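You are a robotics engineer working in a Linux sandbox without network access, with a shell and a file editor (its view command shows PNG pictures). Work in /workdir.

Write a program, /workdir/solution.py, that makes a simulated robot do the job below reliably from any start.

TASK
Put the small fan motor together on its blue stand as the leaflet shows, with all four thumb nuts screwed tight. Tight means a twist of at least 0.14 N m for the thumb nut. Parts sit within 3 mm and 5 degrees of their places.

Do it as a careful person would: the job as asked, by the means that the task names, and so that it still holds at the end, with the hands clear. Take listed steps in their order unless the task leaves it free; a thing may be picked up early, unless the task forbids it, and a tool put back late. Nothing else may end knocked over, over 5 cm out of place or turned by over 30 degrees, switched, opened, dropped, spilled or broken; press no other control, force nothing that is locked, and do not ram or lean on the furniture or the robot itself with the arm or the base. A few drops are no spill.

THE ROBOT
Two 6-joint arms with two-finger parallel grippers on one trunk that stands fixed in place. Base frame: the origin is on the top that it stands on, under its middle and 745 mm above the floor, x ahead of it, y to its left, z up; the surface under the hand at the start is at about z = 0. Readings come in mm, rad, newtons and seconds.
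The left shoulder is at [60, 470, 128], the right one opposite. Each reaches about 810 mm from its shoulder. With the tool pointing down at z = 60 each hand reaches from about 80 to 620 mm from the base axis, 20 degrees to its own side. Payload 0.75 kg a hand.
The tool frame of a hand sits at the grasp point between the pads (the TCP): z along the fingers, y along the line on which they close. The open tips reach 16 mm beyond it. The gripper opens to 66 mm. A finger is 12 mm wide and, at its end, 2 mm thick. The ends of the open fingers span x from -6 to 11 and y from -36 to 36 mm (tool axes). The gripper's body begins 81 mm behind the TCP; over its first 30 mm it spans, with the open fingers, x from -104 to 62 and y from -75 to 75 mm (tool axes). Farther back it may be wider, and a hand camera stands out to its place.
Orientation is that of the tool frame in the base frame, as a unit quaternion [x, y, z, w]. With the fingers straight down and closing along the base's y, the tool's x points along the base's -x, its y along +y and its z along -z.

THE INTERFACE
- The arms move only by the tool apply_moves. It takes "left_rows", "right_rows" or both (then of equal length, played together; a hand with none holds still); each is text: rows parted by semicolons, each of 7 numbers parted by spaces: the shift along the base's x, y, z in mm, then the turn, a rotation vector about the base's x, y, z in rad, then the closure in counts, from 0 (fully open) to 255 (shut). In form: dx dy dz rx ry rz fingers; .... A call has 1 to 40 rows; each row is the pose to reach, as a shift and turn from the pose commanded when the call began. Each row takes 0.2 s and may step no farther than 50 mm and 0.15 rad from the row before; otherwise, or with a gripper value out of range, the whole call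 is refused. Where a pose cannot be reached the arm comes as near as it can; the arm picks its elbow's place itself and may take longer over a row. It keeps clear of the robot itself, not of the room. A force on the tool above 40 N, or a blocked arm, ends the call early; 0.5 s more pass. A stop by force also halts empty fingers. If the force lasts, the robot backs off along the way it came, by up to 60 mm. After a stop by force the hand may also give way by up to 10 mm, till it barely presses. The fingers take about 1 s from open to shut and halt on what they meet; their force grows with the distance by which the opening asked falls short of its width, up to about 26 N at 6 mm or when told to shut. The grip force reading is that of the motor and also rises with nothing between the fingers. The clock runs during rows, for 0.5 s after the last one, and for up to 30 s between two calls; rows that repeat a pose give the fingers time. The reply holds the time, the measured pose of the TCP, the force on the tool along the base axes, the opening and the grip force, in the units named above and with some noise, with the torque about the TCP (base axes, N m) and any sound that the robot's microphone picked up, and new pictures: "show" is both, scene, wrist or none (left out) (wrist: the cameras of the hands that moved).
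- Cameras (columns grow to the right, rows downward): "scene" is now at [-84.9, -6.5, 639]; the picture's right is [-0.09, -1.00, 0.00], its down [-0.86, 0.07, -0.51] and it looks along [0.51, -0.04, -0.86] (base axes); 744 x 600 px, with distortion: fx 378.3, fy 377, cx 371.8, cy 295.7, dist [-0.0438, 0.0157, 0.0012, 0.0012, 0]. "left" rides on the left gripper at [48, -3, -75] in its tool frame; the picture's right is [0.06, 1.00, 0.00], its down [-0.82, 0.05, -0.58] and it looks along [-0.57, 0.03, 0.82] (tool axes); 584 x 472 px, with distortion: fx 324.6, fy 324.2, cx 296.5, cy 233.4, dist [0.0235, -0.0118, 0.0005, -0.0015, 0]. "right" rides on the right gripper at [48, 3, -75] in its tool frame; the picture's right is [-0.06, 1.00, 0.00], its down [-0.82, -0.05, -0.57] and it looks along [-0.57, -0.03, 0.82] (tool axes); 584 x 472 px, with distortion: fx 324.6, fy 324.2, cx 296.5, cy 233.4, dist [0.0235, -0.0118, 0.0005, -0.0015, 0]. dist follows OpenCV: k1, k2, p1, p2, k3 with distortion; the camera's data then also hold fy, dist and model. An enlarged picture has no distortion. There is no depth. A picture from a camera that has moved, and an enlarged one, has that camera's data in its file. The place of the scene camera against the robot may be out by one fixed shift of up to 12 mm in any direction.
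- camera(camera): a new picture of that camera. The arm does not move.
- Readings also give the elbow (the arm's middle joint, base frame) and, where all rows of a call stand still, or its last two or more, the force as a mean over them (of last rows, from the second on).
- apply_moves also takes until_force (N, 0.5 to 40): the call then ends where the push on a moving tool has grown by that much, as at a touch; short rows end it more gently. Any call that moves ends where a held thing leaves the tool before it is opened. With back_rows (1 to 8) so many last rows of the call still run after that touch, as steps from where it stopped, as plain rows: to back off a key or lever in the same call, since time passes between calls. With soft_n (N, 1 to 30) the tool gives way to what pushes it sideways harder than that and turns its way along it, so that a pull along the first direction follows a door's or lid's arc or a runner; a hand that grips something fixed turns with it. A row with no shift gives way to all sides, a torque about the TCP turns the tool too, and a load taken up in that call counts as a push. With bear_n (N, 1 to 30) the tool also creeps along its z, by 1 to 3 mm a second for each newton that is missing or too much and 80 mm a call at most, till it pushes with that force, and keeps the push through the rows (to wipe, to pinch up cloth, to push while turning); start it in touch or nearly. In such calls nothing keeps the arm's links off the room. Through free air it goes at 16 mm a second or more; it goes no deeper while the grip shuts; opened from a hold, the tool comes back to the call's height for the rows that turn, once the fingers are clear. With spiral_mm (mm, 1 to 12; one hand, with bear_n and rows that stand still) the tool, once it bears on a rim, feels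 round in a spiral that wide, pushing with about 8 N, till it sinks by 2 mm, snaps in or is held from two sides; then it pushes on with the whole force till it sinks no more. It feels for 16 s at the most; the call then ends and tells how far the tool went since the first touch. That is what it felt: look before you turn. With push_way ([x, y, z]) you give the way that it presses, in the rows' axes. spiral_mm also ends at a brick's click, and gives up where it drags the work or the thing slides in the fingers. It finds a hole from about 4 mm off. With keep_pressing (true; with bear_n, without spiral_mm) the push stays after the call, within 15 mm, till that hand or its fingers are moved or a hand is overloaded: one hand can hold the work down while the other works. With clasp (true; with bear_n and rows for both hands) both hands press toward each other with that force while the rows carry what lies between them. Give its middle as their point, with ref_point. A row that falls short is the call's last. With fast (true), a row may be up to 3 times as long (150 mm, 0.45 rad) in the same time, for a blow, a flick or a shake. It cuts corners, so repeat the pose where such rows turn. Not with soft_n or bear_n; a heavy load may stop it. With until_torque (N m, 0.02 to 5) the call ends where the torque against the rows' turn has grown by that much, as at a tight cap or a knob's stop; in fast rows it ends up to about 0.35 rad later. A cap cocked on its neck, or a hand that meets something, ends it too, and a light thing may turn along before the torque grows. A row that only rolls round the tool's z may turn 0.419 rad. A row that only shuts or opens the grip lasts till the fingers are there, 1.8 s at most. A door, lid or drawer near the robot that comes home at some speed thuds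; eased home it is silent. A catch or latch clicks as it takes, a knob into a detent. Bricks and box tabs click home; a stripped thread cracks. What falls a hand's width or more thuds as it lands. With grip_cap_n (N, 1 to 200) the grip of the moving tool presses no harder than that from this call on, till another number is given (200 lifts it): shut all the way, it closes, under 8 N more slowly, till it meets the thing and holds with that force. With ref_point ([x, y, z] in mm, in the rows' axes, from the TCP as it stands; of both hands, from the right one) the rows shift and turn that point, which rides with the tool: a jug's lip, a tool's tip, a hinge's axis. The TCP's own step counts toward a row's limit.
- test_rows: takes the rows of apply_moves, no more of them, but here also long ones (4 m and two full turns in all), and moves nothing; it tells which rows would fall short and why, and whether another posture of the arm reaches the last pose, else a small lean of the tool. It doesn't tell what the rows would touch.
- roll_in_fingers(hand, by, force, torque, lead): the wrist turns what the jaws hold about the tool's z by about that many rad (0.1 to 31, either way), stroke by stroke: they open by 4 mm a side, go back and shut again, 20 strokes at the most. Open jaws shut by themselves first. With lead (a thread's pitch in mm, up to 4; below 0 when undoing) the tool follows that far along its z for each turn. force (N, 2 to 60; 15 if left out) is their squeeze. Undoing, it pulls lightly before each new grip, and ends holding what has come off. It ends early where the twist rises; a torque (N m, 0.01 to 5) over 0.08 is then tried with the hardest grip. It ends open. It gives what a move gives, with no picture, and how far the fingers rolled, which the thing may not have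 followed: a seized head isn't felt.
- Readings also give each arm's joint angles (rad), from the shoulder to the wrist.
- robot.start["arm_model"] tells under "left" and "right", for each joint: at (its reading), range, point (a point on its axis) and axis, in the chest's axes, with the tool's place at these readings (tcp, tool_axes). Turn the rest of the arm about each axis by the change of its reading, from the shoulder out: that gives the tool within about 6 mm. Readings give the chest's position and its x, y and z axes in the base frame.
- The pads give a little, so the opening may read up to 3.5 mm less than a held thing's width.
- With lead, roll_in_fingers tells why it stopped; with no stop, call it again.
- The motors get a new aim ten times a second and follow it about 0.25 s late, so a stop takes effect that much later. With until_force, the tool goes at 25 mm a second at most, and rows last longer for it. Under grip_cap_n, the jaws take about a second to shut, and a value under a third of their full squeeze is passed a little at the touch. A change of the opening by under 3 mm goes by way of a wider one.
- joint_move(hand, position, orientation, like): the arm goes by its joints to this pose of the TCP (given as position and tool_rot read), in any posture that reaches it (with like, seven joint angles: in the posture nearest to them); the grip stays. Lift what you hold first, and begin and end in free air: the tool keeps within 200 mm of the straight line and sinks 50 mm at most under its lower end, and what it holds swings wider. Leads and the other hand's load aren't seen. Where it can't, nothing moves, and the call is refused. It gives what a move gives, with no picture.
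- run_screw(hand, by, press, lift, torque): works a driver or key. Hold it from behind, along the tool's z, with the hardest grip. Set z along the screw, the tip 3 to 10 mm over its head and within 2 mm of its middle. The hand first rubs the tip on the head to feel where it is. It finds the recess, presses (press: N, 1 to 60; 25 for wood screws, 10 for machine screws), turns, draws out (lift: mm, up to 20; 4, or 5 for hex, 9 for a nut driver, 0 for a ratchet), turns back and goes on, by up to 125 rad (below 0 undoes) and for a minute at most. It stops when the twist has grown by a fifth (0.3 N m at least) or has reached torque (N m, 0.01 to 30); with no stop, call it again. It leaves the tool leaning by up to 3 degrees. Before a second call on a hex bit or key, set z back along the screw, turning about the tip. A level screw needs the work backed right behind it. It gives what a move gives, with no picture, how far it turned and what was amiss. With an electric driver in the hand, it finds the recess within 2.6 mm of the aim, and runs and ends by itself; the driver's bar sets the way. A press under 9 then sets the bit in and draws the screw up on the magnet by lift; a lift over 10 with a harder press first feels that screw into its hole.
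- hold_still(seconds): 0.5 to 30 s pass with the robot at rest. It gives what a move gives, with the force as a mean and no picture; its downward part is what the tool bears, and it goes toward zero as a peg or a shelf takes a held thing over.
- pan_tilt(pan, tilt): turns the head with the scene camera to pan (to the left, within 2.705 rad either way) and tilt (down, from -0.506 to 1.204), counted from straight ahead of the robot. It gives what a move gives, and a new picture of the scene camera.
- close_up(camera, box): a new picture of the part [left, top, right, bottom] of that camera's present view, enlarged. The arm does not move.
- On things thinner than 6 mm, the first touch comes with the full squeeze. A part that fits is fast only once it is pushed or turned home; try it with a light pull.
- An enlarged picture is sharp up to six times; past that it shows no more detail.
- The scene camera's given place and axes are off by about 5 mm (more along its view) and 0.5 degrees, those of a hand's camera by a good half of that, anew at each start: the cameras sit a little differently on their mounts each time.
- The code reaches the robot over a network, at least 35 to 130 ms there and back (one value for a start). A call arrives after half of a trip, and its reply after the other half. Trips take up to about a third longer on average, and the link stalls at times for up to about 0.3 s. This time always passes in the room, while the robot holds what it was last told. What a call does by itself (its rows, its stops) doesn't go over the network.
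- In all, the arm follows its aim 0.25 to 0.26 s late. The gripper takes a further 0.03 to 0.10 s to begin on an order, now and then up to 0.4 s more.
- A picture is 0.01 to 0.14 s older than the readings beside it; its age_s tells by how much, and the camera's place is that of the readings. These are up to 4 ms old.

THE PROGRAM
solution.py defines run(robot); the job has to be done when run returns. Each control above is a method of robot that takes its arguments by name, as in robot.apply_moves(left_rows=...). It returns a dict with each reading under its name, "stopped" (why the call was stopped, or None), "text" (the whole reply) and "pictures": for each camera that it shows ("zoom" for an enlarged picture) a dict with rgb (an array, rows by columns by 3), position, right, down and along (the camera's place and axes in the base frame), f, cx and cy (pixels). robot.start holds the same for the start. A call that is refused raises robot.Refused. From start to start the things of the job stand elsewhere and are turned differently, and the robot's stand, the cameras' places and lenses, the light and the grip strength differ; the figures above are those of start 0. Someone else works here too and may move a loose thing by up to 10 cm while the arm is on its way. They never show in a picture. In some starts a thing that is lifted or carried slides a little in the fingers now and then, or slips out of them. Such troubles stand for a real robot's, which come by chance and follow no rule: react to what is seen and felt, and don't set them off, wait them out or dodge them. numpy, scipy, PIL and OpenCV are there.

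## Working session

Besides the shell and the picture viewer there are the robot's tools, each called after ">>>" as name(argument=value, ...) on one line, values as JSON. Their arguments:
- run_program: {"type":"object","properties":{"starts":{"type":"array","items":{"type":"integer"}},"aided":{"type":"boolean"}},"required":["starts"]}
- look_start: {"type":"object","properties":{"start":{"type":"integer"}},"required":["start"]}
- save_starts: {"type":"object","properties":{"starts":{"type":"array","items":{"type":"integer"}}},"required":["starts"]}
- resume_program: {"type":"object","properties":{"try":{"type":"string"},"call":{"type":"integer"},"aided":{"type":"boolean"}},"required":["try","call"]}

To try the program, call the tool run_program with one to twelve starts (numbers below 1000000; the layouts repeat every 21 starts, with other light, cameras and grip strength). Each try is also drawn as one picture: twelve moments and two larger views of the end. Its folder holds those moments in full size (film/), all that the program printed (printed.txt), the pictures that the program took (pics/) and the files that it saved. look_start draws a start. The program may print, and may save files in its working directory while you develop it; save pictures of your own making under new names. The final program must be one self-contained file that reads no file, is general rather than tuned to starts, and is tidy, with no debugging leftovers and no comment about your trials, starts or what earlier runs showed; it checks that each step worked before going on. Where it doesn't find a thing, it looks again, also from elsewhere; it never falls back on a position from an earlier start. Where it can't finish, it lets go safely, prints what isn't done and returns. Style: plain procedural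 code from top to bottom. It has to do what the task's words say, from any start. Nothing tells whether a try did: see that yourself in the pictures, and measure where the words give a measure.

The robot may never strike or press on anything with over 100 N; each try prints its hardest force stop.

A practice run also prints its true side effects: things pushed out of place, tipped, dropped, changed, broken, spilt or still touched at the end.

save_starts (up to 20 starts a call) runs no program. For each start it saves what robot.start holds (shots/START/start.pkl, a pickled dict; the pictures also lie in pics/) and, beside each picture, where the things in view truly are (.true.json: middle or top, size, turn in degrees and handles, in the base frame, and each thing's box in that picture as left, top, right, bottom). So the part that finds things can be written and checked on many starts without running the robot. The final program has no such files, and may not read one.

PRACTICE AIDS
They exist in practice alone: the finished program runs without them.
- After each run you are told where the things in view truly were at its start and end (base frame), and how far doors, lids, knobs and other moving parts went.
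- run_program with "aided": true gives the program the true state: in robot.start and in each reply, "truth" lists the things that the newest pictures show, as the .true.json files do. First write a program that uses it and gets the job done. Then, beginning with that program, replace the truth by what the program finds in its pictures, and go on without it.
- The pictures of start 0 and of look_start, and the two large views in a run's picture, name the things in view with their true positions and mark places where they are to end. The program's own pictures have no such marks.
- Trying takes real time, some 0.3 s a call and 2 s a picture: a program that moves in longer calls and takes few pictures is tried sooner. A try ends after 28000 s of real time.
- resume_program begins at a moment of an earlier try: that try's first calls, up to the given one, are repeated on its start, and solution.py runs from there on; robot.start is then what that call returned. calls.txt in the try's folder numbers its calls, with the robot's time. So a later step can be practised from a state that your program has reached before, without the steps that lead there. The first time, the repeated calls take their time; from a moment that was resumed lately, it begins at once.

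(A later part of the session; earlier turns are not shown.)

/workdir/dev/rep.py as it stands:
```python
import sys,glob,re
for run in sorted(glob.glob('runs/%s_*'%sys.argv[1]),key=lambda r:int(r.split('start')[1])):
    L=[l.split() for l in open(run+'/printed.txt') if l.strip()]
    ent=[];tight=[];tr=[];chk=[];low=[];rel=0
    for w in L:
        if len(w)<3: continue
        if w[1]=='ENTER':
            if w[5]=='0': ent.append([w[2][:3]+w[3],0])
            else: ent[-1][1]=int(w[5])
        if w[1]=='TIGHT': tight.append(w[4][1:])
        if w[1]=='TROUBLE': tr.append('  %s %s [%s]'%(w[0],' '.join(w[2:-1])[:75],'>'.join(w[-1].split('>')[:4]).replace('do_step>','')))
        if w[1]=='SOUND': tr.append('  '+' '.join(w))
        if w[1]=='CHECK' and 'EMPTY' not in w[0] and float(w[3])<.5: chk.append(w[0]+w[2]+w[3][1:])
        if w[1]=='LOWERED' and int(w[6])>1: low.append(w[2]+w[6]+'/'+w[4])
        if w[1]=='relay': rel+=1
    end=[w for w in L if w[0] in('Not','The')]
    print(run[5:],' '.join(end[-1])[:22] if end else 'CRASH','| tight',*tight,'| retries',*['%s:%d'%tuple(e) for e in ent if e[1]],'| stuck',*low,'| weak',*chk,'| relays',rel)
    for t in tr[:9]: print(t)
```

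>>> run_program(starts=[125,126,127,128,129,130,131,132,133,135,142,144])

```text
start 125: the program ran to its end; ended at 1852 s after 1386 calls; force stops 0; side effects: none; picture: runs/033_start125/film.png
truly, at the start (base frame, mm): bronze bush middle [457.0, 348.0, 16.0], turned 130.0 degrees; felt oil ring middle [313.0, -38.0, 14.0], turned -23.0 degrees; bronze bush middle [327.0, 264.0, 16.0], turned -126.0 degrees; felt oil ring middle [478.0, 107.0, 14.0], turned 55.0 degrees; copper wound stator middle [258.0, 448.0, 17.0], turned 100.0 degrees; rotor middle [443.0, -201.0, 68.0], turned -27.0 degrees; shaft spacer middle [189.0, 107.0, 5.0], turned -140.0 degrees; end bell middle [443.0, 207.0, 18.0], turned 117.0 degrees; round vented cover middle [156.0, -110.0, 13.0], turned -166.0 degrees; thumb nut middle [278.0, -208.0, 20.0], turned -124.0 degrees; thumb nut middle [367.0, -204.0, 20.0], turned -61.0 degrees; thumb nut middle [259.0, 114.0, 20.0], turned -56.0 degrees; thumb nut middle [235.0, 23.0, 20.0], turned -90.0 degrees; motor stand middle [353.0, 70.0, 68.0], turned -90.0 degrees; motor parts board middle [363.0, 70.0, 13.0], turned -90.0 degrees; motor leaflet middle [613.0, 70.0, 133.0], turned -90.0 degrees
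truly, at the end (base frame, mm): bronze bush middle [353.0, 70.0, 50.0], turned 128.0 degrees; felt oil ring middle [353.0, 70.0, 109.0], turned 87.0 degrees; copper wound stator middle [353.0, 69.0, 77.0], turned 0.0 degrees; rotor middle [354.0, 70.0, 103.0], turned 6.0 degrees; end bell middle [353.0, 69.0, 96.0], turned 90.0 degrees; round vented cover middle [353.0, 69.0, 118.0], turned -90.0 degrees; thumb nut middle [329.0, 46.0, 130.0], turned 11.0 degrees; thumb nut middle [329.0, 94.0, 130.0], turned 103.0 degrees; thumb nut middle [377.0, 94.0, 130.0], turned 171.0 degrees; thumb nut middle [377.0, 46.0, 130.0], turned 77.0 degrees; yellow t-shirt middle [311.0, 608.0, 32.0], its own corners (two of the hem, then the upper outer ends) [[290.0, 665.0, 1.0], [337.0, 615.0, 1.0], [301.0, 502.0, 4.0], [275.0, 580.0, 1.0]], the middle of its top edge [278.0, 593.0, 59.0], 18% lying open

start 126: the program ran to its end; ended at 2098 s after 1493 calls; force stops 0; side effects: none; picture: runs/033_start126/film.png
truly, at the start (base frame, mm): bronze bush middle [421.0, 113.0, 16.0], turned 125.0 degrees; felt oil ring middle [482.0, 20.0, 14.0], turned -1.0 degrees; bronze bush middle [459.0, 61.0, 16.0], turned 116.0 degrees; felt oil ring middle [261.0, 268.0, 14.0], turned -4.0 degrees; copper wound stator middle [278.0, 175.0, 26.0], turned 3.0 degrees; rotor middle [178.0, -207.0, 59.0], turned 99.0 degrees; shaft spacer middle [452.0, 359.0, 5.0], turned 79.0 degrees; end bell middle [101.0, 72.0, 9.0], turned 11.0 degrees; round vented cover middle [479.0, -285.0, 19.0], turned -72.0 degrees; thumb nut middle [275.0, 90.0, 20.0], turned 87.0 degrees; thumb nut middle [489.0, -110.0, 20.0], turned 100.0 degrees; thumb nut middle [292.0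, -235.0, 20.0], turned -117.0 degrees; thumb nut middle [446.0, -29.0, 20.0], turned 162.0 degrees; motor stand middle [353.0, 20.0, 68.0], turned -90.0 degrees; yellow t-shirt middle [311.0, 558.0, 32.0], its own corners (two of the hem, then the upper outer ends) [[290.0, 615.0, 1.0], [337.0, 565.0, 1.0], [301.0, 452.0, 4.0], [275.0, 530.0, 1.0]], the middle of its top edge [278.0, 543.0, 59.0], 18% lying open; motor parts board middle [363.0, 20.0, 13.0], turned -90.0 degrees
truly, at the end (base frame, mm): copper wound stator middle [354.0, 18.0, 77.0], turned -1.0 degrees; rotor middle [353.0, 19.0, 103.0], turned 95.0 degrees; shaft spacer middle [354.0, 19.0, 92.0], turned 33.0 degrees; end bell middle [354.0, 18.0, 96.0], turned -1.0 degrees; round vented cover middle [354.0, 19.0, 118.0], turned -1.0 degrees; thumb nut middle [330.0, 43.0, 130.0], turned 160.0 degrees; thumb nut middle [378.0, 42.0, 130.0], turned -96.0 degrees; thumb nut middle [329.0, -5.0, 130.0], turned 1.0 degrees; thumb nut middle [377.0, -6.0, 130.0], turned -168.0 degrees; yellow t-shirt middle [311.0, 558.0, 32.0], its own corners (two of the hem, then the upper outer ends) [[290.0, 615.0, 1.0], [337.0, 565.0, 1.0], [301.0, 452.0, 4.0], [275.0, 530.0, 1.0]], the middle of its top edge [278.0, 543.0, 59.0], 18% lying open

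start 127: the program ran to its end; ended at 1713 s after 1311 calls; force stops 0; side effects: none; picture: runs/033_start127/film.png
truly, at the start (base frame, mm): bronze bush middle [514.0, 309.0, 7.0], turned 89.0 degrees; felt oil ring middle [349.0, 176.0, 14.0], turned -47.0 degrees; bronze bush middle [261.0, -80.0, 16.0], turned 45.0 degrees; felt oil ring middle [245.0, -16.0, 14.0], turned -10.0 degrees; copper wound stator middle [393.0, 401.0, 22.0], turned -170.0 degrees; rotor middle [193.0, 93.0, 59.0], turned -33.0 degrees; shaft spacer middle [257.0, 369.0, 14.0], turned 178.0 degrees; end bell middle [482.0, 401.0, 14.0], turned -101.0 degrees; round vented cover middle [243.0, -218.0, 22.0], turned 85.0 degrees; thumb nut middle [321.0, -200.0, 20.0], turned 5.0 degrees; thumb nut middle [423.0, -210.0, 20.0], turned -32.0 degrees; thumb nut middle [179.0, 164.0, 11.0], turned -145.0 degrees; thumb nut middle [379.0, -153.0, 20.0], turned -111.0 degrees; motor stand middle [353.0, 70.0, 68.0], turned -90.0 degrees; motor parts board middle [363.0, 70.0, 13.0], turned -90.0 degrees; motor leaflet middle [630.0, 193.0, 133.0], turned -90.0 degrees
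truly, at the end (base frame, mm): bronze bush middle [353.0, 70.0, 108.0], turned -136.0 degrees; copper wound stator middle [353.0, 71.0, 77.0], turned 90.0 degrees; rotor middle [353.0, 71.0, 103.0], turned -15.0 degrees; end bell middle [353.0, 70.0, 96.0], turned 90.0 degrees; round vented cover middle [353.0, 70.0, 118.0], turned 0.0 degrees; thumb nut middle [329.0, 46.0, 130.0], turned 176.0 degrees; thumb nut middle [377.0, 46.0, 130.0], turned 135.0 degrees; thumb nut middle [377.0, 94.0, 130.0], turned -6.0 degrees; thumb nut middle [329.0, 94.0, 130.0], turned 53.0 degrees; yellow t-shirt middle [311.0, 608.0, 32.0], its own corners (two of the hem, then the upper outer ends) [[290.0, 665.0, 1.0], [337.0, 615.0, 1.0], [301.0, 502.0, 4.0], [275.0, 580.0, 1.0]], the middle of its top edge [278.0, 593.0, 59.0], 18% lying open

start 128: the program ran to its end; ended at 1739 s after 1305 calls; force stops 0; side effects: none; picture: runs/033_start128/film.png
truly, at the start (base frame, mm): bronze bush middle [471.0, -70.0, 16.0], turned -131.0 degrees; felt oil ring middle [401.0, 188.0, 14.0], turned 92.0 degrees; bronze bush middle [442.0, -150.0, 16.0], turned 85.0 degrees; felt oil ring middle [333.0, -84.0, 14.0], turned 41.0 degrees; copper wound stator middle [154.0, 331.0, 17.0], turned -179.0 degrees; rotor middle [188.0, -15.0, 59.0], turned -79.0 degrees; shaft spacer middle [481.0, 29.0, 14.0], turned -13.0 degrees; end bell middle [209.0, 203.0, 14.0], turned -5.0 degrees; round vented cover middle [433.0, -287.0, 20.0], turned -80.0 degrees; thumb nut middle [446.0, 24.0, 20.0], turned 136.0 degrees; thumb nut middle [269.0, -17.0, 20.0], turned 54.0 degrees; thumb nut middle [410.0, -120.0, 20.0], turned 1.0 degrees; thumb nut middle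 [139.0, 37.0, 11.0], turned -141.0 degrees; motor stand middle [353.0, 20.0, 68.0], turned -90.0 degrees; motor parts board middle [363.0, 20.0, 13.0], turned -90.0 degrees; motor leaflet middle [627.0, 38.0, 133.0], turned -91.0 degrees
truly, at the end (base frame, mm): felt oil ring middle [353.0, 21.0, 52.0], turned 120.0 degrees; bronze bush middle [353.0, 21.0, 108.0], turned 60.0 degrees; felt oil ring middle [353.0, 20.0, 109.0], turned 11.0 degrees; copper wound stator middle [353.0, 21.0, 77.0], turned 0.0 degrees; rotor middle [354.0, 21.0, 103.0], turned -66.0 degrees; shaft spacer middle [354.0, 21.0, 92.0], turned 20.0 degrees; end bell middle [353.0, 21.0, 96.0], turned 0.0 degrees; round vented cover middle [353.0, 20.0, 118.0], turned 0.0 degrees; thumb nut middle [377.0, -4.0, 130.0], turned -73.0 degrees; thumb nut middle [377.0, 44.0, 130.0], turned -74.0 degrees; thumb nut middle [329.0, -4.0, 130.0], turned -171.0 degrees; thumb nut middle [329.0, 44.0, 130.0], turned -5.0 degrees; yellow t-shirt middle [311.0, 558.0, 32.0], its own corners (two of the hem, then the upper outer ends) [[290.0, 615.0, 1.0], [337.0, 565.0, 1.0], [301.0, 452.0, 4.0], [275.0, 530.0, 1.0]], the middle of its top edge [278.0, 543.0, 59.0], 18% lying open; green shorts middle [600.0, 515.0, 31.0], its own corners (two of the hem, then the upper outer ends) [[638.0, 484.0, 1.0], [675.0, 581.0, 2.0], [484.0, 580.0, 2.0], [559.0, 461.0, 2.0]], the middle of its top edge [500.0, 428.0, 1.0], 22% lying open

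start 129: the program ran to its end; ended at 1731 s after 1321 calls; force stops 0; side effects: none; picture: runs/033_start129/film.png
truly, at the start (base frame, mm): bronze bush middle [169.0, 96.0, 7.0], turned -70.0 degrees; felt oil ring middle [169.0, 155.0, 5.0], turned -114.0 degrees; bronze bush middle [141.0, 18.0, 7.0], turned -38.0 degrees; felt oil ring middle [441.0, -84.0, 14.0], turned 45.0 degrees; copper wound stator middle [421.0, 250.0, 26.0], turned 68.0 degrees; rotor middle [268.0, 102.0, 68.0], turned 98.0 degrees; shaft spacer middle [287.0, 355.0, 5.0], turned 65.0 degrees; end bell middle [509.0, 282.0, 14.0], turned 167.0 degrees; round vented cover middle [403.0, -210.0, 22.0], turned -179.0 degrees; thumb nut middle [261.0, -267.0, 20.0], turned -146.0 degrees; thumb nut middle [383.0, -130.0, 20.0], turned -62.0 degrees; thumb nut middle [483.0, 92.0, 20.0], turned -160.0 degrees; thumb nut middle [360.0, -81.0, 20.0], turned 46.0 degrees; motor stand middle [353.0, 20.0, 68.0], turned -90.0 degrees; motor parts board middle [363.0, 20.0, 13.0], turned -90.0 degrees; motor leaflet middle [616.0, 3.0, 133.0], turned -91.0 degrees
truly, at the end (base frame, mm): felt oil ring middle [355.0, 17.0, 109.0], turned -2.0 degrees; copper wound stator middle [355.0, 17.0, 77.0], turned -2.0 degrees; rotor middle [355.0, 17.0, 103.0], turned 100.0 degrees; shaft spacer middle [355.0, 17.0, 92.0], turned -11.0 degrees; end bell middle [355.0, 17.0, 96.0], turned 178.0 degrees; round vented cover middle [355.0, 17.0, 118.0], turned 178.0 degrees; thumb nut middle [380.0, 40.0, 130.0], turned 12.0 degrees; thumb nut middle [330.0, -6.0, 130.0], turned 72.0 degrees; thumb nut middle [332.0, 42.0, 130.0], turned -43.0 degrees; thumb nut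 middle [378.0, -8.0, 130.0], turned 158.0 degrees; yellow t-shirt middle [311.0, 558.0, 32.0], its own corners (two of the hem, then the upper outer ends) [[290.0, 615.0, 1.0], [337.0, 565.0, 1.0], [301.0, 452.0, 4.0], [275.0, 530.0, 1.0]], the middle of its top edge [278.0, 543.0, 59.0], 18% lying open; green shorts middle [600.0, 515.0, 31.0], its own corners (two of the hem, then the upper outer ends) [[638.0, 484.0, 1.0], [675.0, 581.0, 2.0], [484.0, 580.0, 2.0], [559.0, 461.0, 2.0]], the middle of its top edge [500.0, 428.0, 1.0], 22% lying open

start 130: the program ran to its end; ended at 1634 s after 1262 calls; force stops 0; side effects: none; picture: runs/033_start130/film.png
truly, at the start (base frame, mm): bronze bush middle [229.0, 35.0, 16.0], turned 130.0 degrees; felt oil ring middle [479.0, 254.0, 14.0], turned -85.0 degrees; bronze bush middle [321.0, 285.0, 16.0], turned -17.0 degrees; felt oil ring middle [458.0, 37.0, 14.0], turned 138.0 degrees; copper wound stator middle [350.0, -67.0, 26.0], turned 140.0 degrees; rotor middle [475.0, 150.0, 68.0], turned -95.0 degrees; shaft spacer middle [181.0, 209.0, 5.0], turned 142.0 degrees; end bell middle [320.0, 406.0, 14.0], turned 1.0 degrees; round vented cover middle [510.0, -215.0, 18.0], turned 52.0 degrees; thumb nut middle [334.0, -220.0, 20.0], turned 0.0 degrees; thumb nut middle [195.0, -124.0, 11.0], turned 86.0 degrees; thumb nut middle [264.0, 148.0, 20.0], turned -123.0 degrees; thumb nut middle [282.0, -99.0, 20.0], turned -24.0 degrees; motor stand middle [353.0, 70.0, 68.0], turned -90.0 degrees; motor parts board middle [363.0, 70.0, 13.0], turned -90.0 degrees; motor leaflet middle [615.0, 91.0, 133.0], turned -89.0 degrees
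truly, at the end (base frame, mm): felt oil ring middle [354.0, 70.0, 109.0], turned -100.0 degrees; bronze bush middle [354.0, 70.0, 108.0], turned -2.0 degrees; copper wound stator middle [353.0, 70.0, 77.0], turned 90.0 degrees; rotor middle [353.0, 70.0, 103.0], turned -113.0 degrees; end bell middle [354.0, 70.0, 96.0], turned -90.0 degrees; round vented cover middle [354.0, 70.0, 118.0], turned 90.0 degrees; thumb nut middle [377.0, 94.0, 130.0], turned -174.0 degrees; thumb nut middle [377.0, 46.0, 130.0], turned -138.0 degrees; thumb nut middle [329.0, 94.0, 130.0], turned 34.0 degrees; thumb nut middle [329.0, 46.0, 130.0], turned 133.0 degrees; yellow t-shirt middle [311.0, 608.0, 32.0], its own corners (two of the hem, then the upper outer ends) [[290.0, 665.0, 1.0], [337.0, 615.0, 1.0], [301.0, 502.0, 4.0], [275.0, 580.0, 1.0]], the middle of its top edge [278.0, 593.0, 59.0], 18% lying open

start 131: the program ran to its end; ended at 1821 s after 1403 calls; force stops 0; side effects: none; picture: runs/033_start131/film.png
truly, at the start (base frame, mm): bronze bush middle [169.0, 144.0, 7.0], turned -13.0 degrees; felt oil ring middle [245.0, -4.0, 14.0], turned -105.0 degrees; bronze bush middle [281.0, 307.0, 16.0], turned -161.0 degrees; felt oil ring middle [364.0, 195.0, 14.0], turned 46.0 degrees; copper wound stator middle [371.0, 435.0, 17.0], turned -35.0 degrees; rotor middle [462.0, 26.0, 68.0], turned 63.0 degrees; shaft spacer middle [208.0, 365.0, 5.0], turned -4.0 degrees; end bell middle [249.0, 194.0, 18.0], turned -110.0 degrees; round vented cover middle [330.0, -249.0, 19.0], turned -68.0 degrees; thumb nut middle [164.0, -133.0, 11.0], turned -5.0 degrees; thumb nut middle [418.0, -279.0, 11.0], turned 118.0 degrees; thumb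 nut middle [485.0, 118.0, 20.0], turned -167.0 degrees; thumb nut middle [160.0, -56.0, 11.0], turned -77.0 degrees; yellow t-shirt middle [311.0, 608.0, 32.0], its own corners (two of the hem, then the upper outer ends) [[290.0, 665.0, 1.0], [337.0, 615.0, 1.0], [301.0, 502.0, 4.0], [275.0, 580.0, 1.0]], the middle of its top edge [278.0, 593.0, 59.0], 18% lying open; motor stand middle [353.0, 70.0, 68.0], turned -90.0 degrees; motor parts board middle [363.0, 70.0, 13.0], turned -90.0 degrees
truly, at the end (base frame, mm): bronze bush middle [351.0, 68.0, 50.0], turned -147.0 degrees; felt oil ring middle [350.0, 68.0, 52.0], turned 78.0 degrees; copper wound stator middle [351.0, 68.0, 77.0], turned -88.0 degrees; rotor middle [351.0, 68.0, 103.0], turned 50.0 degrees; end bell middle [351.0, 68.0, 96.0], turned -178.0 degrees; round vented cover middle [351.0, 69.0, 118.0], turned 92.0 degrees; thumb nut middle [328.0, 43.0, 130.0], turned 127.0 degrees; thumb nut middle [376.0, 45.0, 130.0], turned -60.0 degrees; thumb nut middle [374.0, 93.0, 130.0], turned -114.0 degrees; thumb nut middle [326.0, 91.0, 130.0], turned 64.0 degrees; yellow t-shirt middle [311.0, 608.0, 32.0], its own corners (two of the hem, then the upper outer ends) [[290.0, 665.0, 1.0], [337.0, 615.0, 1.0], [301.0, 502.0, 4.0], [275.0, 580.0, 1.0]], the middle of its top edge [278.0, 593.0, 59.0], 18% lying open

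start 132: the program ran to its end; ended at 1864 s after 1418 calls; force stops 0; side effects: none; picture: runs/033_start132/film.png
truly, at the start (base frame, mm): bronze bush middle [460.0, 91.0, 16.0], turned 20.0 degrees; felt oil ring middle [171.0, -59.0, 5.0], turned -4.0 degrees; bronze bush middle [178.0, 361.0, 7.0], turned 10.0 degrees; felt oil ring middle [413.0, 406.0, 5.0], turned 84.0 degrees; copper wound stator middle [374.0, 166.0, 26.0], turned 80.0 degrees; rotor middle [403.0, -157.0, 68.0], turned 0.0 degrees; shaft spacer middle [242.0, 11.0, 14.0], turned 105.0 degrees; end bell middle [218.0, 217.0, 14.0], turned 3.0 degrees; round vented cover middle [335.0, -287.0, 22.0], turned -145.0 degrees; thumb nut middle [444.0, -66.0, 20.0], turned 63.0 degrees; thumb nut middle [476.0, -237.0, 20.0], turned 24.0 degrees; thumb nut middle [182.0, 29.0, 11.0], turned 130.0 degrees; thumb nut middle [486.0, 42.0, 20.0], turned -147.0 degrees; motor stand middle [353.0, 20.0, 68.0], turned -90.0 degrees; motor parts board middle [363.0, 20.0, 13.0], turned -90.0 degrees; yellow t-shirt middle [311.0, 558.0, 32.0], its own corners (two of the hem, then the upper outer ends) [[290.0, 615.0, 1.0], [337.0, 565.0, 1.0], [301.0, 452.0, 4.0], [275.0, 530.0, 1.0]], the middle of its top edge [278.0, 543.0, 59.0], 18% lying open
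truly, at the end (base frame, mm): bronze bush middle [353.0, 19.0, 50.0], turned 55.0 degrees; felt oil ring middle [353.0, 20.0, 52.0], turned -151.0 degrees; copper wound stator middle [353.0, 19.0, 77.0], turned -1.0 degrees; rotor middle [353.0, 19.0, 103.0], turned 14.0 degrees; end bell middle [353.0, 19.0, 96.0], turned -1.0 degrees; round vented cover middle [354.0, 19.0, 118.0], turned -91.0 degrees; thumb nut middle [378.0, 43.0, 130.0], turned -172.0 degrees; thumb nut middle [329.0, -4.0, 130.0], turned 164.0 degrees; thumb nut middle [330.0, 44.0, 130.0], turned -98.0 degrees; thumb nut middle [377.0, -5.0, 130.0], turned -69.0 degrees; yellow t-shirt middle [311.0, 558.0, 32.0], its own corners (two of the hem, then the upper outer ends) [[290.0, 615.0, 1.0], [337.0, 565.0, 1.0], [301.0, 452.0, 4.0], [275.0, 530.0, 1.0]], the middle of its top edge [278.0, 543.0, 59.0], 18% lying open; green shorts middle [601.0, 514.0, 31.0], its own corners (two of the hem, then the upper outer ends) [[638.0, 483.0, 1.0], [675.0, 580.0, 2.0], [484.0, 580.0, 2.0], [559.0, 461.0, 2.0]], the middle of its top edge [500.0, 428.0, 1.0], 22% lying open

start 133: the program ran to its end; ended at 2050 s after 1512 calls; force stops 0; side effects: none; picture: runs/033_start133/film.png
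truly, at the start (base frame, mm): bronze bush middle [177.0, 214.0, 7.0], turned 27.0 degrees; felt oil ring middle [248.0, 140.0, 14.0], turned -74.0 degrees; bronze bush middle [386.0, 411.0, 7.0], turned 135.0 degrees; felt oil ring middle [180.0, 170.0, 5.0], turned 110.0 degrees; copper wound stator middle [549.0, 288.0, 17.0], turned 135.0 degrees; rotor middle [181.0, -83.0, 59.0], turned -174.0 degrees; shaft spacer middle [264.0, 39.0, 14.0], turned -37.0 degrees; end bell middle [396.0, 319.0, 14.0], turned 10.0 degrees; round vented cover middle [406.0, -243.0, 22.0], turned -22.0 degrees; thumb nut middle [216.0, -115.0, 9.0], turned 107.0 degrees; thumb nut middle [170.0, -231.0, 11.0], turned -26.0 degrees; thumb nut middle [246.0, -221.0, 20.0], turned 81.0 degrees; thumb nut middle [321.0, -265.0, 20.0], turned 104.0 degrees; motor stand middle [353.0, 20.0, 68.0], turned -90.0 degrees; motor parts board middle [363.0, 20.0, 13.0], turned -90.0 degrees; motor leaflet middle [616.0, 0.0, 133.0], turned -89.0 degrees
truly, at the end (base frame, mm): felt oil ring middle [356.0, 19.0, 52.0], turned 74.0 degrees; bronze bush middle [356.0, 19.0, 108.0], turned 116.0 degrees; copper wound stator middle [356.0, 19.0, 77.0], turned 177.0 degrees; rotor middle [356.0, 19.0, 103.0], turned 169.0 degrees; shaft spacer middle [356.0, 19.0, 92.0], turned -12.0 degrees; end bell middle [356.0, 19.0, 96.0], turned -93.0 degrees; round vented cover middle [356.0, 19.0, 118.0], turned -3.0 degrees; thumb nut middle [379.0, -6.0, 130.0], turned -76.0 degrees; thumb nut middle [331.0, -3.0, 130.0], turned 94.0 degrees; thumb nut middle [381.0, 42.0, 130.0], turned -115.0 degrees; thumb nut middle [333.0, 45.0, 130.0], turned -80.0 degrees; yellow t-shirt middle [311.0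, 558.0, 32.0], its own corners (two of the hem, then the upper outer ends) [[290.0, 615.0, 1.0], [337.0, 565.0, 1.0], [301.0, 452.0, 4.0], [275.0, 530.0, 1.0]], the middle of its top edge [278.0, 543.0, 59.0], 18% lying open; green shorts middle [600.0, 515.0, 31.0], its own corners (two of the hem, then the upper outer ends) [[638.0, 484.0, 1.0], [675.0, 581.0, 2.0], [484.0, 580.0, 2.0], [559.0, 461.0, 2.0]], the middle of its top edge [500.0, 428.0, 1.0], 22% lying open

start 135: the program ran to its end; ended at 1703 s after 1252 calls; force stops 0; side effects: none; picture: runs/033_start135/film.png
truly, at the start (base frame, mm): bronze bush middle [189.0, -109.0, 7.0], turned 70.0 degrees; felt oil ring middle [183.0, 217.0, 5.0], turned 48.0 degrees; bronze bush middle [352.0, -87.0, 16.0], turned -126.0 degrees; felt oil ring middle [224.0, 104.0, 11.0], turned -77.0 degrees; copper wound stator middle [464.0, 144.0, 26.0], turned 107.0 degrees; rotor middle [471.0, -254.0, 59.0], turned -94.0 degrees; shaft spacer middle [454.0, 303.0, 14.0], turned 78.0 degrees; end bell middle [254.0, 345.0, 18.0], turned -50.0 degrees; round vented cover middle [440.0, -137.0, 22.0], turned 96.0 degrees; thumb nut middle [484.0, -63.0, 20.0], turned -4.0 degrees; thumb nut middle [235.0, -9.0, 20.0], turned 167.0 degrees; thumb nut middle [127.0, -25.0, 11.0], turned -71.0 degrees; thumb nut middle [335.0, -261.0, 11.0], turned -70.0 degrees; motor stand middle [353.0, 70.0, 68.0], turned -90.0 degrees; motor parts board middle [363.0, 70.0, 13.0], turned -90.0 degrees; motor leaflet middle [622.0, 44.0, 133.0], turned -90.0 degrees
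truly, at the end (base frame, mm): bronze bush middle [353.0, 70.0, 50.0], turned -36.0 degrees; copper wound stator middle [353.0, 70.0, 77.0], turned 90.0 degrees; rotor middle [353.0, 70.0, 103.0], turned -66.0 degrees; end bell middle [353.0, 70.0, 96.0], turned -90.0 degrees; round vented cover middle [353.0, 70.0, 118.0], turned 89.0 degrees; thumb nut middle [377.0, 46.0, 130.0], turned 173.0 degrees; thumb nut middle [329.0, 46.0, 130.0], turned -70.0 degrees; thumb nut middle [329.0, 94.0, 130.0], turned 80.0 degrees; thumb nut middle [377.0, 94.0, 130.0], turned 87.0 degrees; yellow t-shirt middle [311.0, 608.0, 32.0], its own corners (two of the hem, then the upper outer ends) [[290.0, 665.0, 1.0], [337.0, 615.0, 1.0], [301.0, 502.0, 4.0], [275.0, 580.0, 1.0]], the middle of its top edge [278.0, 593.0, 59.0], 18% lying open

start 142: the program ran to its end; ended at 1950 s after 1428 calls; force stops 0; side effects: none; picture: runs/033_start142/film.png
truly, at the start (base frame, mm): bronze bush middle [263.0, 396.0, 7.0], turned -180.0 degrees; felt oil ring middle [329.0, 186.0, 14.0], turned -161.0 degrees; bronze bush middle [145.0, 111.0, 7.0], turned -67.0 degrees; felt oil ring middle [305.0, 351.0, 14.0], turned 52.0 degrees; copper wound stator middle [536.0, 352.0, 17.0], turned 39.0 degrees; rotor middle [403.0, 60.0, 68.0], turned -28.0 degrees; shaft spacer middle [326.0, 302.0, 14.0], turned -147.0 degrees; end bell middle [195.0, 303.0, 18.0], turned 65.0 degrees; round vented cover middle [319.0, -266.0, 18.0], turned 16.0 degrees; thumb nut middle [122.0, 147.0, 9.0], turned -39.0 degrees; thumb nut middle [425.0, -57.0, 20.0], turned 130.0 degrees; thumb nut middle [214.0, 74.0, 20.0], turned 19.0 degrees; thumb nut middle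 [224.0, -151.0, 20.0], turned 1.0 degrees; yellow t-shirt middle [261.0, 608.0, 32.0], its own corners (two of the hem, then the upper outer ends) [[240.0, 665.0, 1.0], [287.0, 615.0, 1.0], [251.0, 502.0, 4.0], [225.0, 580.0, 1.0]], the middle of its top edge [228.0, 593.0, 59.0], 18% lying open; motor stand middle [303.0, 70.0, 68.0], turned -90.0 degrees; motor parts board middle [313.0, 70.0, 13.0], turned -90.0 degrees
truly, at the end (base frame, mm): bronze bush middle [303.0, 71.0, 108.0], turned -30.0 degrees; felt oil ring middle [303.0, 70.0, 52.0], turned 51.0 degrees; felt oil ring middle [303.0, 71.0, 109.0], turned 65.0 degrees; copper wound stator middle [303.0, 71.0, 77.0], turned 90.0 degrees; rotor middle [303.0, 71.0, 103.0], turned -27.0 degrees; shaft spacer middle [303.0, 71.0, 92.0], turned -128.0 degrees; end bell middle [303.0, 71.0, 96.0], turned 0.0 degrees; round vented cover middle [303.0, 71.0, 118.0], turned 90.0 degrees; thumb nut middle [327.0, 94.0, 130.0], turned -62.0 degrees; thumb nut middle [279.0, 47.0, 130.0], turned -54.0 degrees; thumb nut middle [279.0, 95.0, 130.0], turned 108.0 degrees; thumb nut middle [327.0, 46.0, 130.0], turned 152.0 degrees; yellow t-shirt middle [261.0, 608.0, 32.0], its own corners (two of the hem, then the upper outer ends) [[240.0, 665.0, 1.0], [287.0, 615.0, 1.0], [251.0, 501.0, 4.0], [225.0, 580.0, 1.0]], the middle of its top edge [227.0, 594.0, 58.0], 18% lying open; green shorts middle [551.0, 564.0, 31.0], its own corners (two of the hem, then the upper outer ends) [[588.0, 533.0, 1.0], [625.0, 630.0, 2.0], [434.0, 630.0, 2.0], [509.0, 511.0, 2.0]], the middle of its top edge [450.0, 478.0, 1.0], 22% lying open

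start 144: the program ran to its end; ended at 1580 s after 1167 calls; force stops 0; side effects: none; picture: runs/033_start144/film.png
truly, at the start (base frame, mm): bronze bush middle [188.0, -234.0, 7.0], turned 47.0 degrees; felt oil ring middle [422.0, 337.0, 10.0], turned 107.0 degrees; bronze bush middle [389.0, 287.0, 16.0], turned 85.0 degrees; felt oil ring middle [591.0, 251.0, 5.0], turned -5.0 degrees; copper wound stator middle [201.0, 33.0, 18.0], turned -44.0 degrees; rotor middle [506.0, -271.0, 59.0], turned 54.0 degrees; shaft spacer middle [238.0, 292.0, 14.0], turned -117.0 degrees; end bell middle [267.0, 227.0, 18.0], turned -40.0 degrees; round vented cover middle [332.0, -162.0, 22.0], turned -130.0 degrees; thumb nut middle [400.0, -328.0, 11.0], turned 142.0 degrees; thumb nut middle [426.0, -76.0, 20.0], turned 95.0 degrees; thumb nut middle [394.0, 154.0, 20.0], turned 48.0 degrees; thumb nut middle [437.0, -148.0, 20.0], turned 178.0 degrees; motor stand middle [353.0, 20.0, 68.0], turned -90.0 degrees; motor parts board middle [363.0, 20.0, 13.0], turned -90.0 degrees; motor leaflet middle [622.0, 3.0, 133.0], turned -92.0 degrees
truly, at the end (base frame, mm): felt oil ring middle [354.0, 19.0, 52.0], turned -108.0 degrees; bronze bush middle [354.0, 18.0, 108.0], turned 27.0 degrees; felt oil ring middle [355.0, 19.0, 109.0], turned 9.0 degrees; copper wound stator middle [354.0, 18.0, 77.0], turned -92.0 degrees; rotor middle [354.0, 18.0, 103.0], turned 81.0 degrees; end bell middle [354.0, 18.0, 96.0], turned -92.0 degrees; round vented cover middle [354.0, 18.0, 118.0], turned -92.0 degrees; thumb nut middle [330.0, -5.0, 130.0], turned -51.0 degrees; thumb nut middle [379.0, 42.0, 130.0], turned -142.0 degrees; thumb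 nut middle [331.0, 43.0, 130.0], turned 168.0 degrees; thumb nut middle [378.0, -6.0, 130.0], turned -90.0 degrees; yellow t-shirt middle [311.0, 558.0, 32.0], its own corners (two of the hem, then the upper outer ends) [[290.0, 615.0, 1.0], [337.0, 565.0, 1.0], [301.0, 452.0, 4.0], [275.0, 530.0, 1.0]], the middle of its top edge [278.0, 543.0, 59.0], 18% lying open
```

```bash
cd /workdir && python3 dev/rep.py 033 | cut -c1-260
```

```text
033_start125 The motor is together  | tight .183 .214 .177 .166 | retries | stuck | weak | relays 4
  426.9 stopped in row 1 (left hand): the held thing left the tool; the commanded p [work>set_down>travel]
  719.1 stopped in row 9 (left hand): the held thing left the tool; the commanded p [work>put_on>travel]
033_start126 The motor is together  | tight .184 .226 .166 .159 | retries | stuck | weak | relays 2
  102.1 SOUND heard: thud
  102.1 stopped in row 11 (left hand): the held thing left the tool; the commanded  [work>put_on>travel]
  1564.9 the nut is not where it was seen [work>inspect]
  1690.0 the nut is not properly in the fingers [work>pick>see_held]
  1881.0 the fingers don't get round a nut [work>put_on>screw]
033_start127 The motor is together  | tight .211 .203 .202 .205 | retries bus38:1 sta111:1 | stuck ring2/1.6 | weak | relays 3
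  590.0 the ring has moved [work>pick>reach_round]
033_start128 The motor is together  | tight .209 .203 .208 .201 | retries bus38:4 | stuck bell2/1.6 | weak | relays 1
  1172.9 the nut has moved [work>pick>reach_round]
  1419.5 the nut is not where it was seen [work>inspect]
  1432.3 the nut is not where it was seen [work>inspect]
033_start129 The motor is together  | tight .208 .216 .200 .222 | retries bus38:1 bus96:4 | stuck | weak | relays 2
  169.9 SOUND heard: thud
  169.9 stopped in row 13 (left hand): the held thing left the tool; the commanded  [work>put_on>travel]
  510.2 the bush has moved [work>pick>reach_round]
  1192.6 stopped in row 12 (right hand): the held thing left the tool; the commanded [work>set_down>travel]
033_start130 The motor is together  | tight .215 .212 .204 .210 | retries sta111:1 | stuck bell2/1.8 | weak | relays 3
  1213.8 the nut is not on its stud [work>put_on>screw]
033_start131 The motor is together  | tight .179 .216 .224 .207 | retries | stuck | weak | relays 2
  67.6 the bush has moved [work>pick>reach_round]
  1169.2 stopped in row 1 (left hand): the held thing left the tool; the commanded p [work>put_on>screw]
  1215.0 stopped in row 2 (left hand): the held thing left the tool; the commanded p [work>resume_nut>screw]
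033_start132 The motor is together  | tight .203 .205 .208 .225 | retries bus38:4 rot51:1 | stuck | weak | relays 2
  1779.4 the fingers don't get round a nut [work>put_on>screw]
033_start133 The motor is together  | tight .189 .204 .209 .226 | retries bus38:11 bus38:1 | stuck | weak 286.4bush.15 | relays 4
  259.3 the bush doesn't go on [work>put_on>enter]
033_start135 The motor is together  | tight .201 .180 .194 .210 | retries rot51:1 | stuck | weak | relays 2
  1130.4 the nut is not properly in the fingers [work>pick>see_held]
033_start142 The motor is together  | tight .208 .179 .161 .183 | retries bus38:1 | stuck | weak | relays 4
033_start144 The motor is together  | tight .218 .204 .212 .203 | retries | stuck | weak | relays 1
```

```bash
cd /workdir && cat lg; for s in 126 129 131 133 144 132; do echo == $s; grep -E "STAND|CHECK|PLAN" runs/033_start$s/printed.txt | grep -v EMPTY | awk '/PLAN/{p=$3} /STAND/{printf "%s:%s[%s] ", $1,p,substr($0,index($0,"["))}' | sed 's/  */ /g; s/\[ */[/g' | tr -d '[]' | cut -c1-900; echo; done
```

```text
#!/bin/bash
# lg run start from to [exclude-regex]
awk -v a=$3 -v b=$4 '$1+0>=a && $1+0<=b' runs/$1_start$2/printed.txt | grep -v -E "^ *[0-9.]+ +(${5:-zzz})" | sed -E 's/ +/ /g; s/\[ /[/g; s/bias \[[^]]*\] //' | cut -c1-${W:-130}
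== 126
5.0:-0. -0. -0. -0.3 57.2:0. -0. -0. -0.3 111.6:bush-0. 0. -0. -0.3 171.9:bush-0. -0. -0. -0.3 232.3:ring0. 0. -0. -0.3 294.7:stator0. -0. -0. -0.3 352.3:rotor0. -0. 0. -0.3 427.2:spacer-0. 0. 0. -0.3 517.0:bell0.1 -0.2 0.  -0.3 600.2:bush-0. -0.4 -0.  -0.4 666.7:ring0. 0. -0. -0.4 730.6:cover0. 0.4 0.  -0.3 974.1:nut-0. -0. 0. -0.3 1223.7:nut0.2 -0.2 0.  -0.5 1291.8:nut-0.1 0. 0.  -0.4 1555.1:nut0.2 -0.1 -0.  -0.5 1568.6:nut-0. 0. -0. -0.5 1646.8:nut0. -0. -0. -0.4 1700.8:nut-0. 0. -0. -0.4 1892.5:nut0.4 -0.5 -0.  -0.9 2095.6:nut-0.1 -0.1 -0.  -1.0 

== 129
4.8:-0. -0. 0. 0.5 55.6:-0. -0. 0. 0.5 135.8:bush0. 0.1 0.  0.5 178.9:ring0. -0. 0. 0.5 249.8:ring0. 0. 0. 0.5 305.4:stator0. -0. 0. 0.5 363.1:rotor0.1 0. 0.  0.5 419.4:spacer-0. 0. 0. 0.5 495.9:bell0. 0. 0. 0.5 515.9:bush0.1 0.1 0.  0.5 639.7:bush1. -1.6 -0.  0.3 704.5:ring-0.2 0.3 0.  0.3 765.3:cover-0.1 0.1 0.  0.4 966.4:nut0.1 0.1 0.  0.3 1168.8:nut-0.2 -0.2 0.  0.4 1203.0:nut-0. 0. 0. 0.4 1248.3:nut-0. -0. 0. 0.4 1465.4:nut0.1 -0. 0.  0.3 1729.6:nut1.2 -1.9 0.  -1.6 

== 131
3.7:-0.1 0.1 -0.  -0.1 53.4:0. -0. -0. -0.1 74.8:bush-0. -0. -0. -0.1 141.8:bush-0. -0. -0. -0.1 204.6:ring0. -0. -0. -0.1 271.4:stator-0. -0. 0. -0.1 340.0:rotor0.1 0. 0.  -0.1 403.1:spacer0.1 -0. 0.  -0.1 468.9:bell-0.1 0. 0.  -0.1 527.8:bush0.3 -0.2 0.  -0.2 599.9:ring-0.1 -0. 0.  -0.2 690.1:cover-0. 0.2 0.  -0.2 916.1:nut0.1 0.3 0.  -0.2 972.9:nut-0.1 0. 0.  -0.1 1176.0:nut0. -0.1 0.  -0.2 1225.4:nut-2.2 -2.1 0.  2.2 1289.4:nut-0. -0.1 0.  2.1 1546.4:nut-0.3 0.2 0.  2.0 1592.8:nut0.1 -0. 0.  2.0 1818.4:nut-0.1 0.1 0.  2.0 

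== 133
4.6:-0. 0. -0. -0.0 52.6:0. -0. -0. 0.0 286.4:bush0.2 0.4 -0.  -0.0 354.2:bush0.1 0. -0.  -0.0 430.4:ring0.1 0. -0.  -0.0 497.4:stator0. -0.1 0.  0.0 574.0:rotor-0. -0.1 0.  0.0 632.2:spacer-0. -0. 0. 0.0 695.2:bell0. 0. 0. 0.0 754.5:bush-0. -0.5 -0.  -0.1 832.2:ring0. 0.2 -0.  -0.1 888.0:cover0. 0.3 0.  0.0 1163.0:nut-0. -0.2 0.  -0.1 1204.4:nut-0. 0. 0. -0.2 1424.5:nut0. -0. 0. -0.1 1465.6:nut-0.1 0. 0.  -0.0 1749.7:nut1.3 0.7 0.  -1.0 1810.1:nut0. -0. 0. -1.0 2048.4:nut1.5 -1.8 0.  -2.9 

== 144
4.8:0.1 0. -0.  0.5 55.2:0. -0. -0. 0.5 116.3:bush-0. -0. -0. 0.5 190.3:ring0. -0. -0. 0.5 246.9:stator-0. 0. 0. 0.6 296.7:rotor-0. -0.1 0.  0.6 359.2:spacer-0. -0. 0. 0.6 434.8:bell0. 0.1 0.  0.6 502.4:bush-0. -0.2 -0.  0.6 567.7:ring-0.1 0.1 0.  0.6 628.0:cover0. 0. 0. 0.5 838.8:nut-0.1 0.1 0.  0.5 1051.1:nut-0. 0.1 -0.  0.5 1101.5:nut-0. -0. -0. 0.4 1311.4:nut0.1 0.1 -0.  0.5 1577.5:nut1.3 -1.8 -0.  -1.3 

== 132
4.6:-0. -0. -0. 0.4 53.2:0. -0. -0. 0.4 143.7:bush0.1 -0.2 0.  0.4 214.4:ring-0. 0. -0. 0.4 283.9:stator0. -0. 0. 0.5 358.2:rotor-0.2 -0.1 -0.  0.4 413.9:spacer0. 0. -0. 0.4 469.2:bell0.1 0.1 0.  0.5 538.4:bush-0.3 0. -0.  0.5 604.2:ring0.2 -0.4 -0.  0.3 666.4:cover0.2 0.3 0.  0.4 912.4:nut0.2 0.2 0.  0.3 1168.9:nut-0.2 0. 0.  0.4 1214.0:nut-0.1 -0. 0.  0.4 1426.3:nut0.1 0.2 0.  0.5 1502.0:nut-0. 0. 0. 0.5 1790.7:nut0.4 -0.9 0.  -0.2 1863.2:nut0. -0. 0. -0.3 
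```

```bash
cd /workdir && W=150 ./lg 033 133 55 300 "travel|poise" | head -90
```

```text
 62.9 inspect bush 0.86 [169.4 212. 7.1] [-0.3 -1.2 1.3] lean 0
 62.9 PLAN bush {'hand': 'right', 'tilt': 35, 'width': 32, 'way': 'direct'} turn 75 cost 24
 64.8 lying bush 0.82 [-0.1 0.6 -0.1] [0. -0. -0.]
 70.5 lying bush 0.88 [-0. -0. -0.5] [0. -0. 0.]
 70.5 steady 0 [-0.6 -0.1] [-0.1 0.1 -0.2]
 72.5 lying bush 0.89 [0.2 -0.2 -0.2] [0. -0. 0.]
 72.5 at grasp [0.9 0.5 0.2] depth -0.7
 73.8 shut 13.2 32.7
 75.4 held bush w 13.2 0.14 0.78 0.81 0.81 [-4.1 0.2 -2.2] [-0. -1.2 0. ]
 75.4 place right (0, 0) 330 cost 14.9
 79.7 held bush w 13.2 0.84 0.83 0.78 0.79 [-0. 0. 0.] [0. 0. -0.]
 79.7 motor 0.84 [0.2 0.3 0.2] [-0. -0. -0.]
 87.8 motor 0.77 [0.2 0. 0.2] [0. -0. 0.]
 87.8 held bush w 13.2 0.48 0.47 0.42 0.34 [-0.2 0. 0.4] [-0. 0. 0.]
 96.6 steady 3 [-0.1 0. ] [0.2 0.1 -0.1]
 100.1 held bush w 13.2 0.31 0.31 0.15 0.16 [-0.4 -0.1 0.5] [0. 0. -0.]
 100.1 ENTER bush 38 try 0 depth 0.8 [1.2 1.5 37.2] [0.1 0.3] F [-5.8, -10.8, 10.5]
 103.3 motor 0.77 [0. 0.2 -0. ] [0. 0. 0.]
 103.3 held bush w 13.2 0.36 0.35 0.33 0.32 [0.7 -0. -1.2] [-0. 0. 0.]
 109.2 steady 2 [0.4 -0.1] [-0.7 -0. -0.2]
 112.8 held bush w 13.2 0.26 0.25 0.27 0.27 [0.7 0. -1.2] [0. 1.7 -0. ]
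 112.8 ENTER bush 38 try 1 depth 1.6 [-0.1 0.3 36.4] [-0.3 -0.6] F [-4.9, -6.9, 8.3]
 115.9 motor 0.76 [0.1 -0.1 0.3] [-0. -0. -0.]
 115.9 held bush w 13.2 0.42 0.41 0.45 0.34 [-0.2 0.1 0.3] [-0. 1.5 -0. ]
 122.0 steady 2 [-0.2 0.4] [1.9 -0.6 -0.5]
 125.5 held bush w 13.2 0.31 0.30 0.24 0.17 [-0. 0. 0.] [0. 0. -0.]
 125.5 ENTER bush 38 try 2 depth 0.3 [1. 1. 37.7] [0.5 1.9] F [-5.0, -7.2, 9.9]
 128.7 motor 0.77 [-0. 0.1 0.2] [0. -0. 0.]
 128.7 held bush w 13.2 0.37 0.36 0.31 0.31 [0.2 -0. -0.3] [-0. -0. 0.]
 134.7 steady 2 [0.3 -0.4] [-0.8 -0.1 0.1]
 138.2 held bush w 13.1 0.33 0.32 0.27 0.27 [0.1 0. -0.3] [0. 0. -0.]
 138.2 ENTER bush 38 try 3 depth 1.8 [-0.6 0.1 36.2] [-0. -0.6] F [-2.9, -3.8, 9.0]
 144.2 motor 0.70 [0.2 0.1 0.3] [0. -0. 0.]
 144.2 held bush w 13.2 0.35 0.34 0.29 0.29 [-0.3 0. 0.5] [0. 0. -0.]
 150.2 steady 2 [-0.4 0. ] [0.1 -0.6 0.8]
 153.8 held bush w 13.1 0.29 0.28 0.12 0.22 [-0. 0. 0.1] [0. 0. -0.]
 153.8 ENTER bush 38 try 4 depth 1.9 [-0.2 0.4 36.1] [0.5 0.2] F [-0.6, -2.6, 7.0]
 156.9 motor 0.74 [0.2 0.2 0.2] [0. -0. 0.]
 156.9 held bush w 13.2 0.35 0.34 0.29 0.22 [0.3 -0.1 -0.6] [0. -0. -0.]
 165.7 steady 3 [-0.4 0.3] [-0.1 1.2 -1. ]
 169.3 held bush w 13.2 0.33 0.32 0.27 0.19 [0.3 0. -0.5] [0. 0. -0.]
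 169.3 ENTER bush 38 try 5 depth -0.8 [2.8 2.5 38.8] [-1.6 -0.6] F [-2.1, -3.7, 10.6]
 172.4 motor 0.77 [0.1 0.3 0.1] [0.1 -0. -0. ]
 172.4 held bush w 13.2 0.45 0.44 0.39 0.32 [-0.6 0.1 1. ] [-0. 0. 0.]
 178.5 steady 2 [0.4 -0.3] [0.1 -1.5 0.8]
 182.0 held bush w 13.2 0.36 0.35 0.30 -0.01 [0.1 -0. -0.1] [-0. 0. 0.]
 182.0 ENTER bush 38 try 6 depth 0.9 [-0.4 0.3 37.1] [1.4 0.3] F [-3.9, -7.0, 9.4]
 185.2 motor 0.71 [0.1 0.2 -0. ] [0.1 -0. 0. ]
 185.2 held bush w 13.2 0.38 0.37 0.31 0.23 [-0.1 0. 0.2] [-0. 0. 0.]
 191.2 steady 2 [-0.5 -0. ] [0.6 0.7 -0.5]
 194.7 held bush w 13.2 0.31 0.30 0.25 0.13 [0. -0. -0.1] [-0. 0. 0.]
 194.7 ENTER bush 38 try 7 depth 0.7 [0.6 0. 37.3] [-0.9 0.7] F [-5.6, -10.3, 10.8]
 200.6 motor 0.78 [0.2 0.2 0.3] [0.1 -0.1 0. ]
 200.6 held bush w 13.2 0.35 0.34 0.29 0.29 [0.2 -0. -0.3] [-0. -0. 0.]
 209.3 steady 3 [-0.2 -0.3] [-0.6 -1.4 0.9]
 212.8 held bush w 13.2 0.44 0.43 0.38 0.30 [-0.1 0. 0.2] [-0. 0. 0.]
 212.8 ENTER bush 38 try 8 depth -0.1 [-0.7 1.7 38.1] [1.2 -0.8] F [-1.4, -2.9, 8.7]
 216.0 motor 0.77 [0.3 0.4 0.2] [0.1 -0. 0. ]
 216.0 held bush w 13.1 0.34 0.33 0.29 0.28 [0.1 -0. -0.2] [-0. -0. 0.]
 227.6 steady 4 [-0.4 0.5] [0.7 1.8 -1.6]
 231.3 held bush w 13.1 0.30 0.29 0.23 0.23 [0.1 -0. -0.1] [-0. -0. 0.]
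 231.3 ENTER bush 38 try 9 depth -0.3 [4.1 0.9 38.3] [-2.1 0.5] F [-2.0, -5.2, 9.0]
 234.4 motor 0.76 [0. 0.3 -0. ] [0.1 -0.1 0. ]
 234.4 held bush w 13.1 0.35 0.34 0.29 0.29 [-0. 0. 0.] [-0. -0. 0.]
 246.0 steady 4 [0.4 0.4] [0.2 -1.1 0.8]
 249.5 held bush w 13.2 0.28 0.27 0.25 0.23 [0.3 -0. -0.5] [0. 0. -0.]
 249.5 ENTER bush 38 try 10 depth 1.4 [0.2 -0. 36.6] [1. 0.1] F [-3.8, -4.6, 11.5]
 252.6 motor 0.76 [0.4 0.5 0.3] [0. -0. 0.]
 252.6 held bush w 13.1 0.47 0.46 0.41 0.33 [-0.2 0. 0.3] [-0. 0. 0.]
 255.8 steady 1 [-0. -0.3] [-0.2 1.1 -1.1]
 259.3 held bush w 13.1 0.46 0.45 0.40 0.32 [-0. -0. -0.] [-0. 0. 0.]
 259.3 ENTER bush 38 try 11 depth -0.2 [0.6 3.4 38.2] [-1.2 -0.5] F [-2.3, -6.0, 8.8]
 259.3 TROUBLE the bush doesn't go on work>do_step>put_on>enter
 262.7 held bush w 13.1 0.84 0.83 0.78 0.79 [0.1 -0. -0.1] [-0. -0. 0.]
 262.7 relay right -> ('right', 35) at [346. -138. 9.] tilt 36 cost 9.0
 270.5 held bush w 13.1 0.86 0.85 0.80 0.55 [0. 0. 0.] [-0. -0. 0.]
 278.3 set down 4 0.4208988454494822
 286.4 STAND 0.80 [0.2 0.4 -0. ] -0.0
 286.4 CHECK bush 0.15 [-0. 0. 3.9] lean 0.0 lacking 2
 286.4 SURVEY fitted 0 cpu 26 sta(542,287)84 cov(399,-245)85 bel(387,316,L11)87 hol(431,-121)49 nut(238,-222)77 nut(162,-232)73 nut(209,-117,L77)68 nu
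 294.2 inspect bush 0.79 [347.3 -136.9 16.2] [-1.2 -0.9 2.3] lean 0
 294.2 PLAN bush {'hand': 'right', 'tilt': 35, 'width': 32, 'way': 'direct'} turn 315 cost 24
 299.7 lying bush 0.83 [0.9 1.3 -1.3] [-0. -0. -0.]
```

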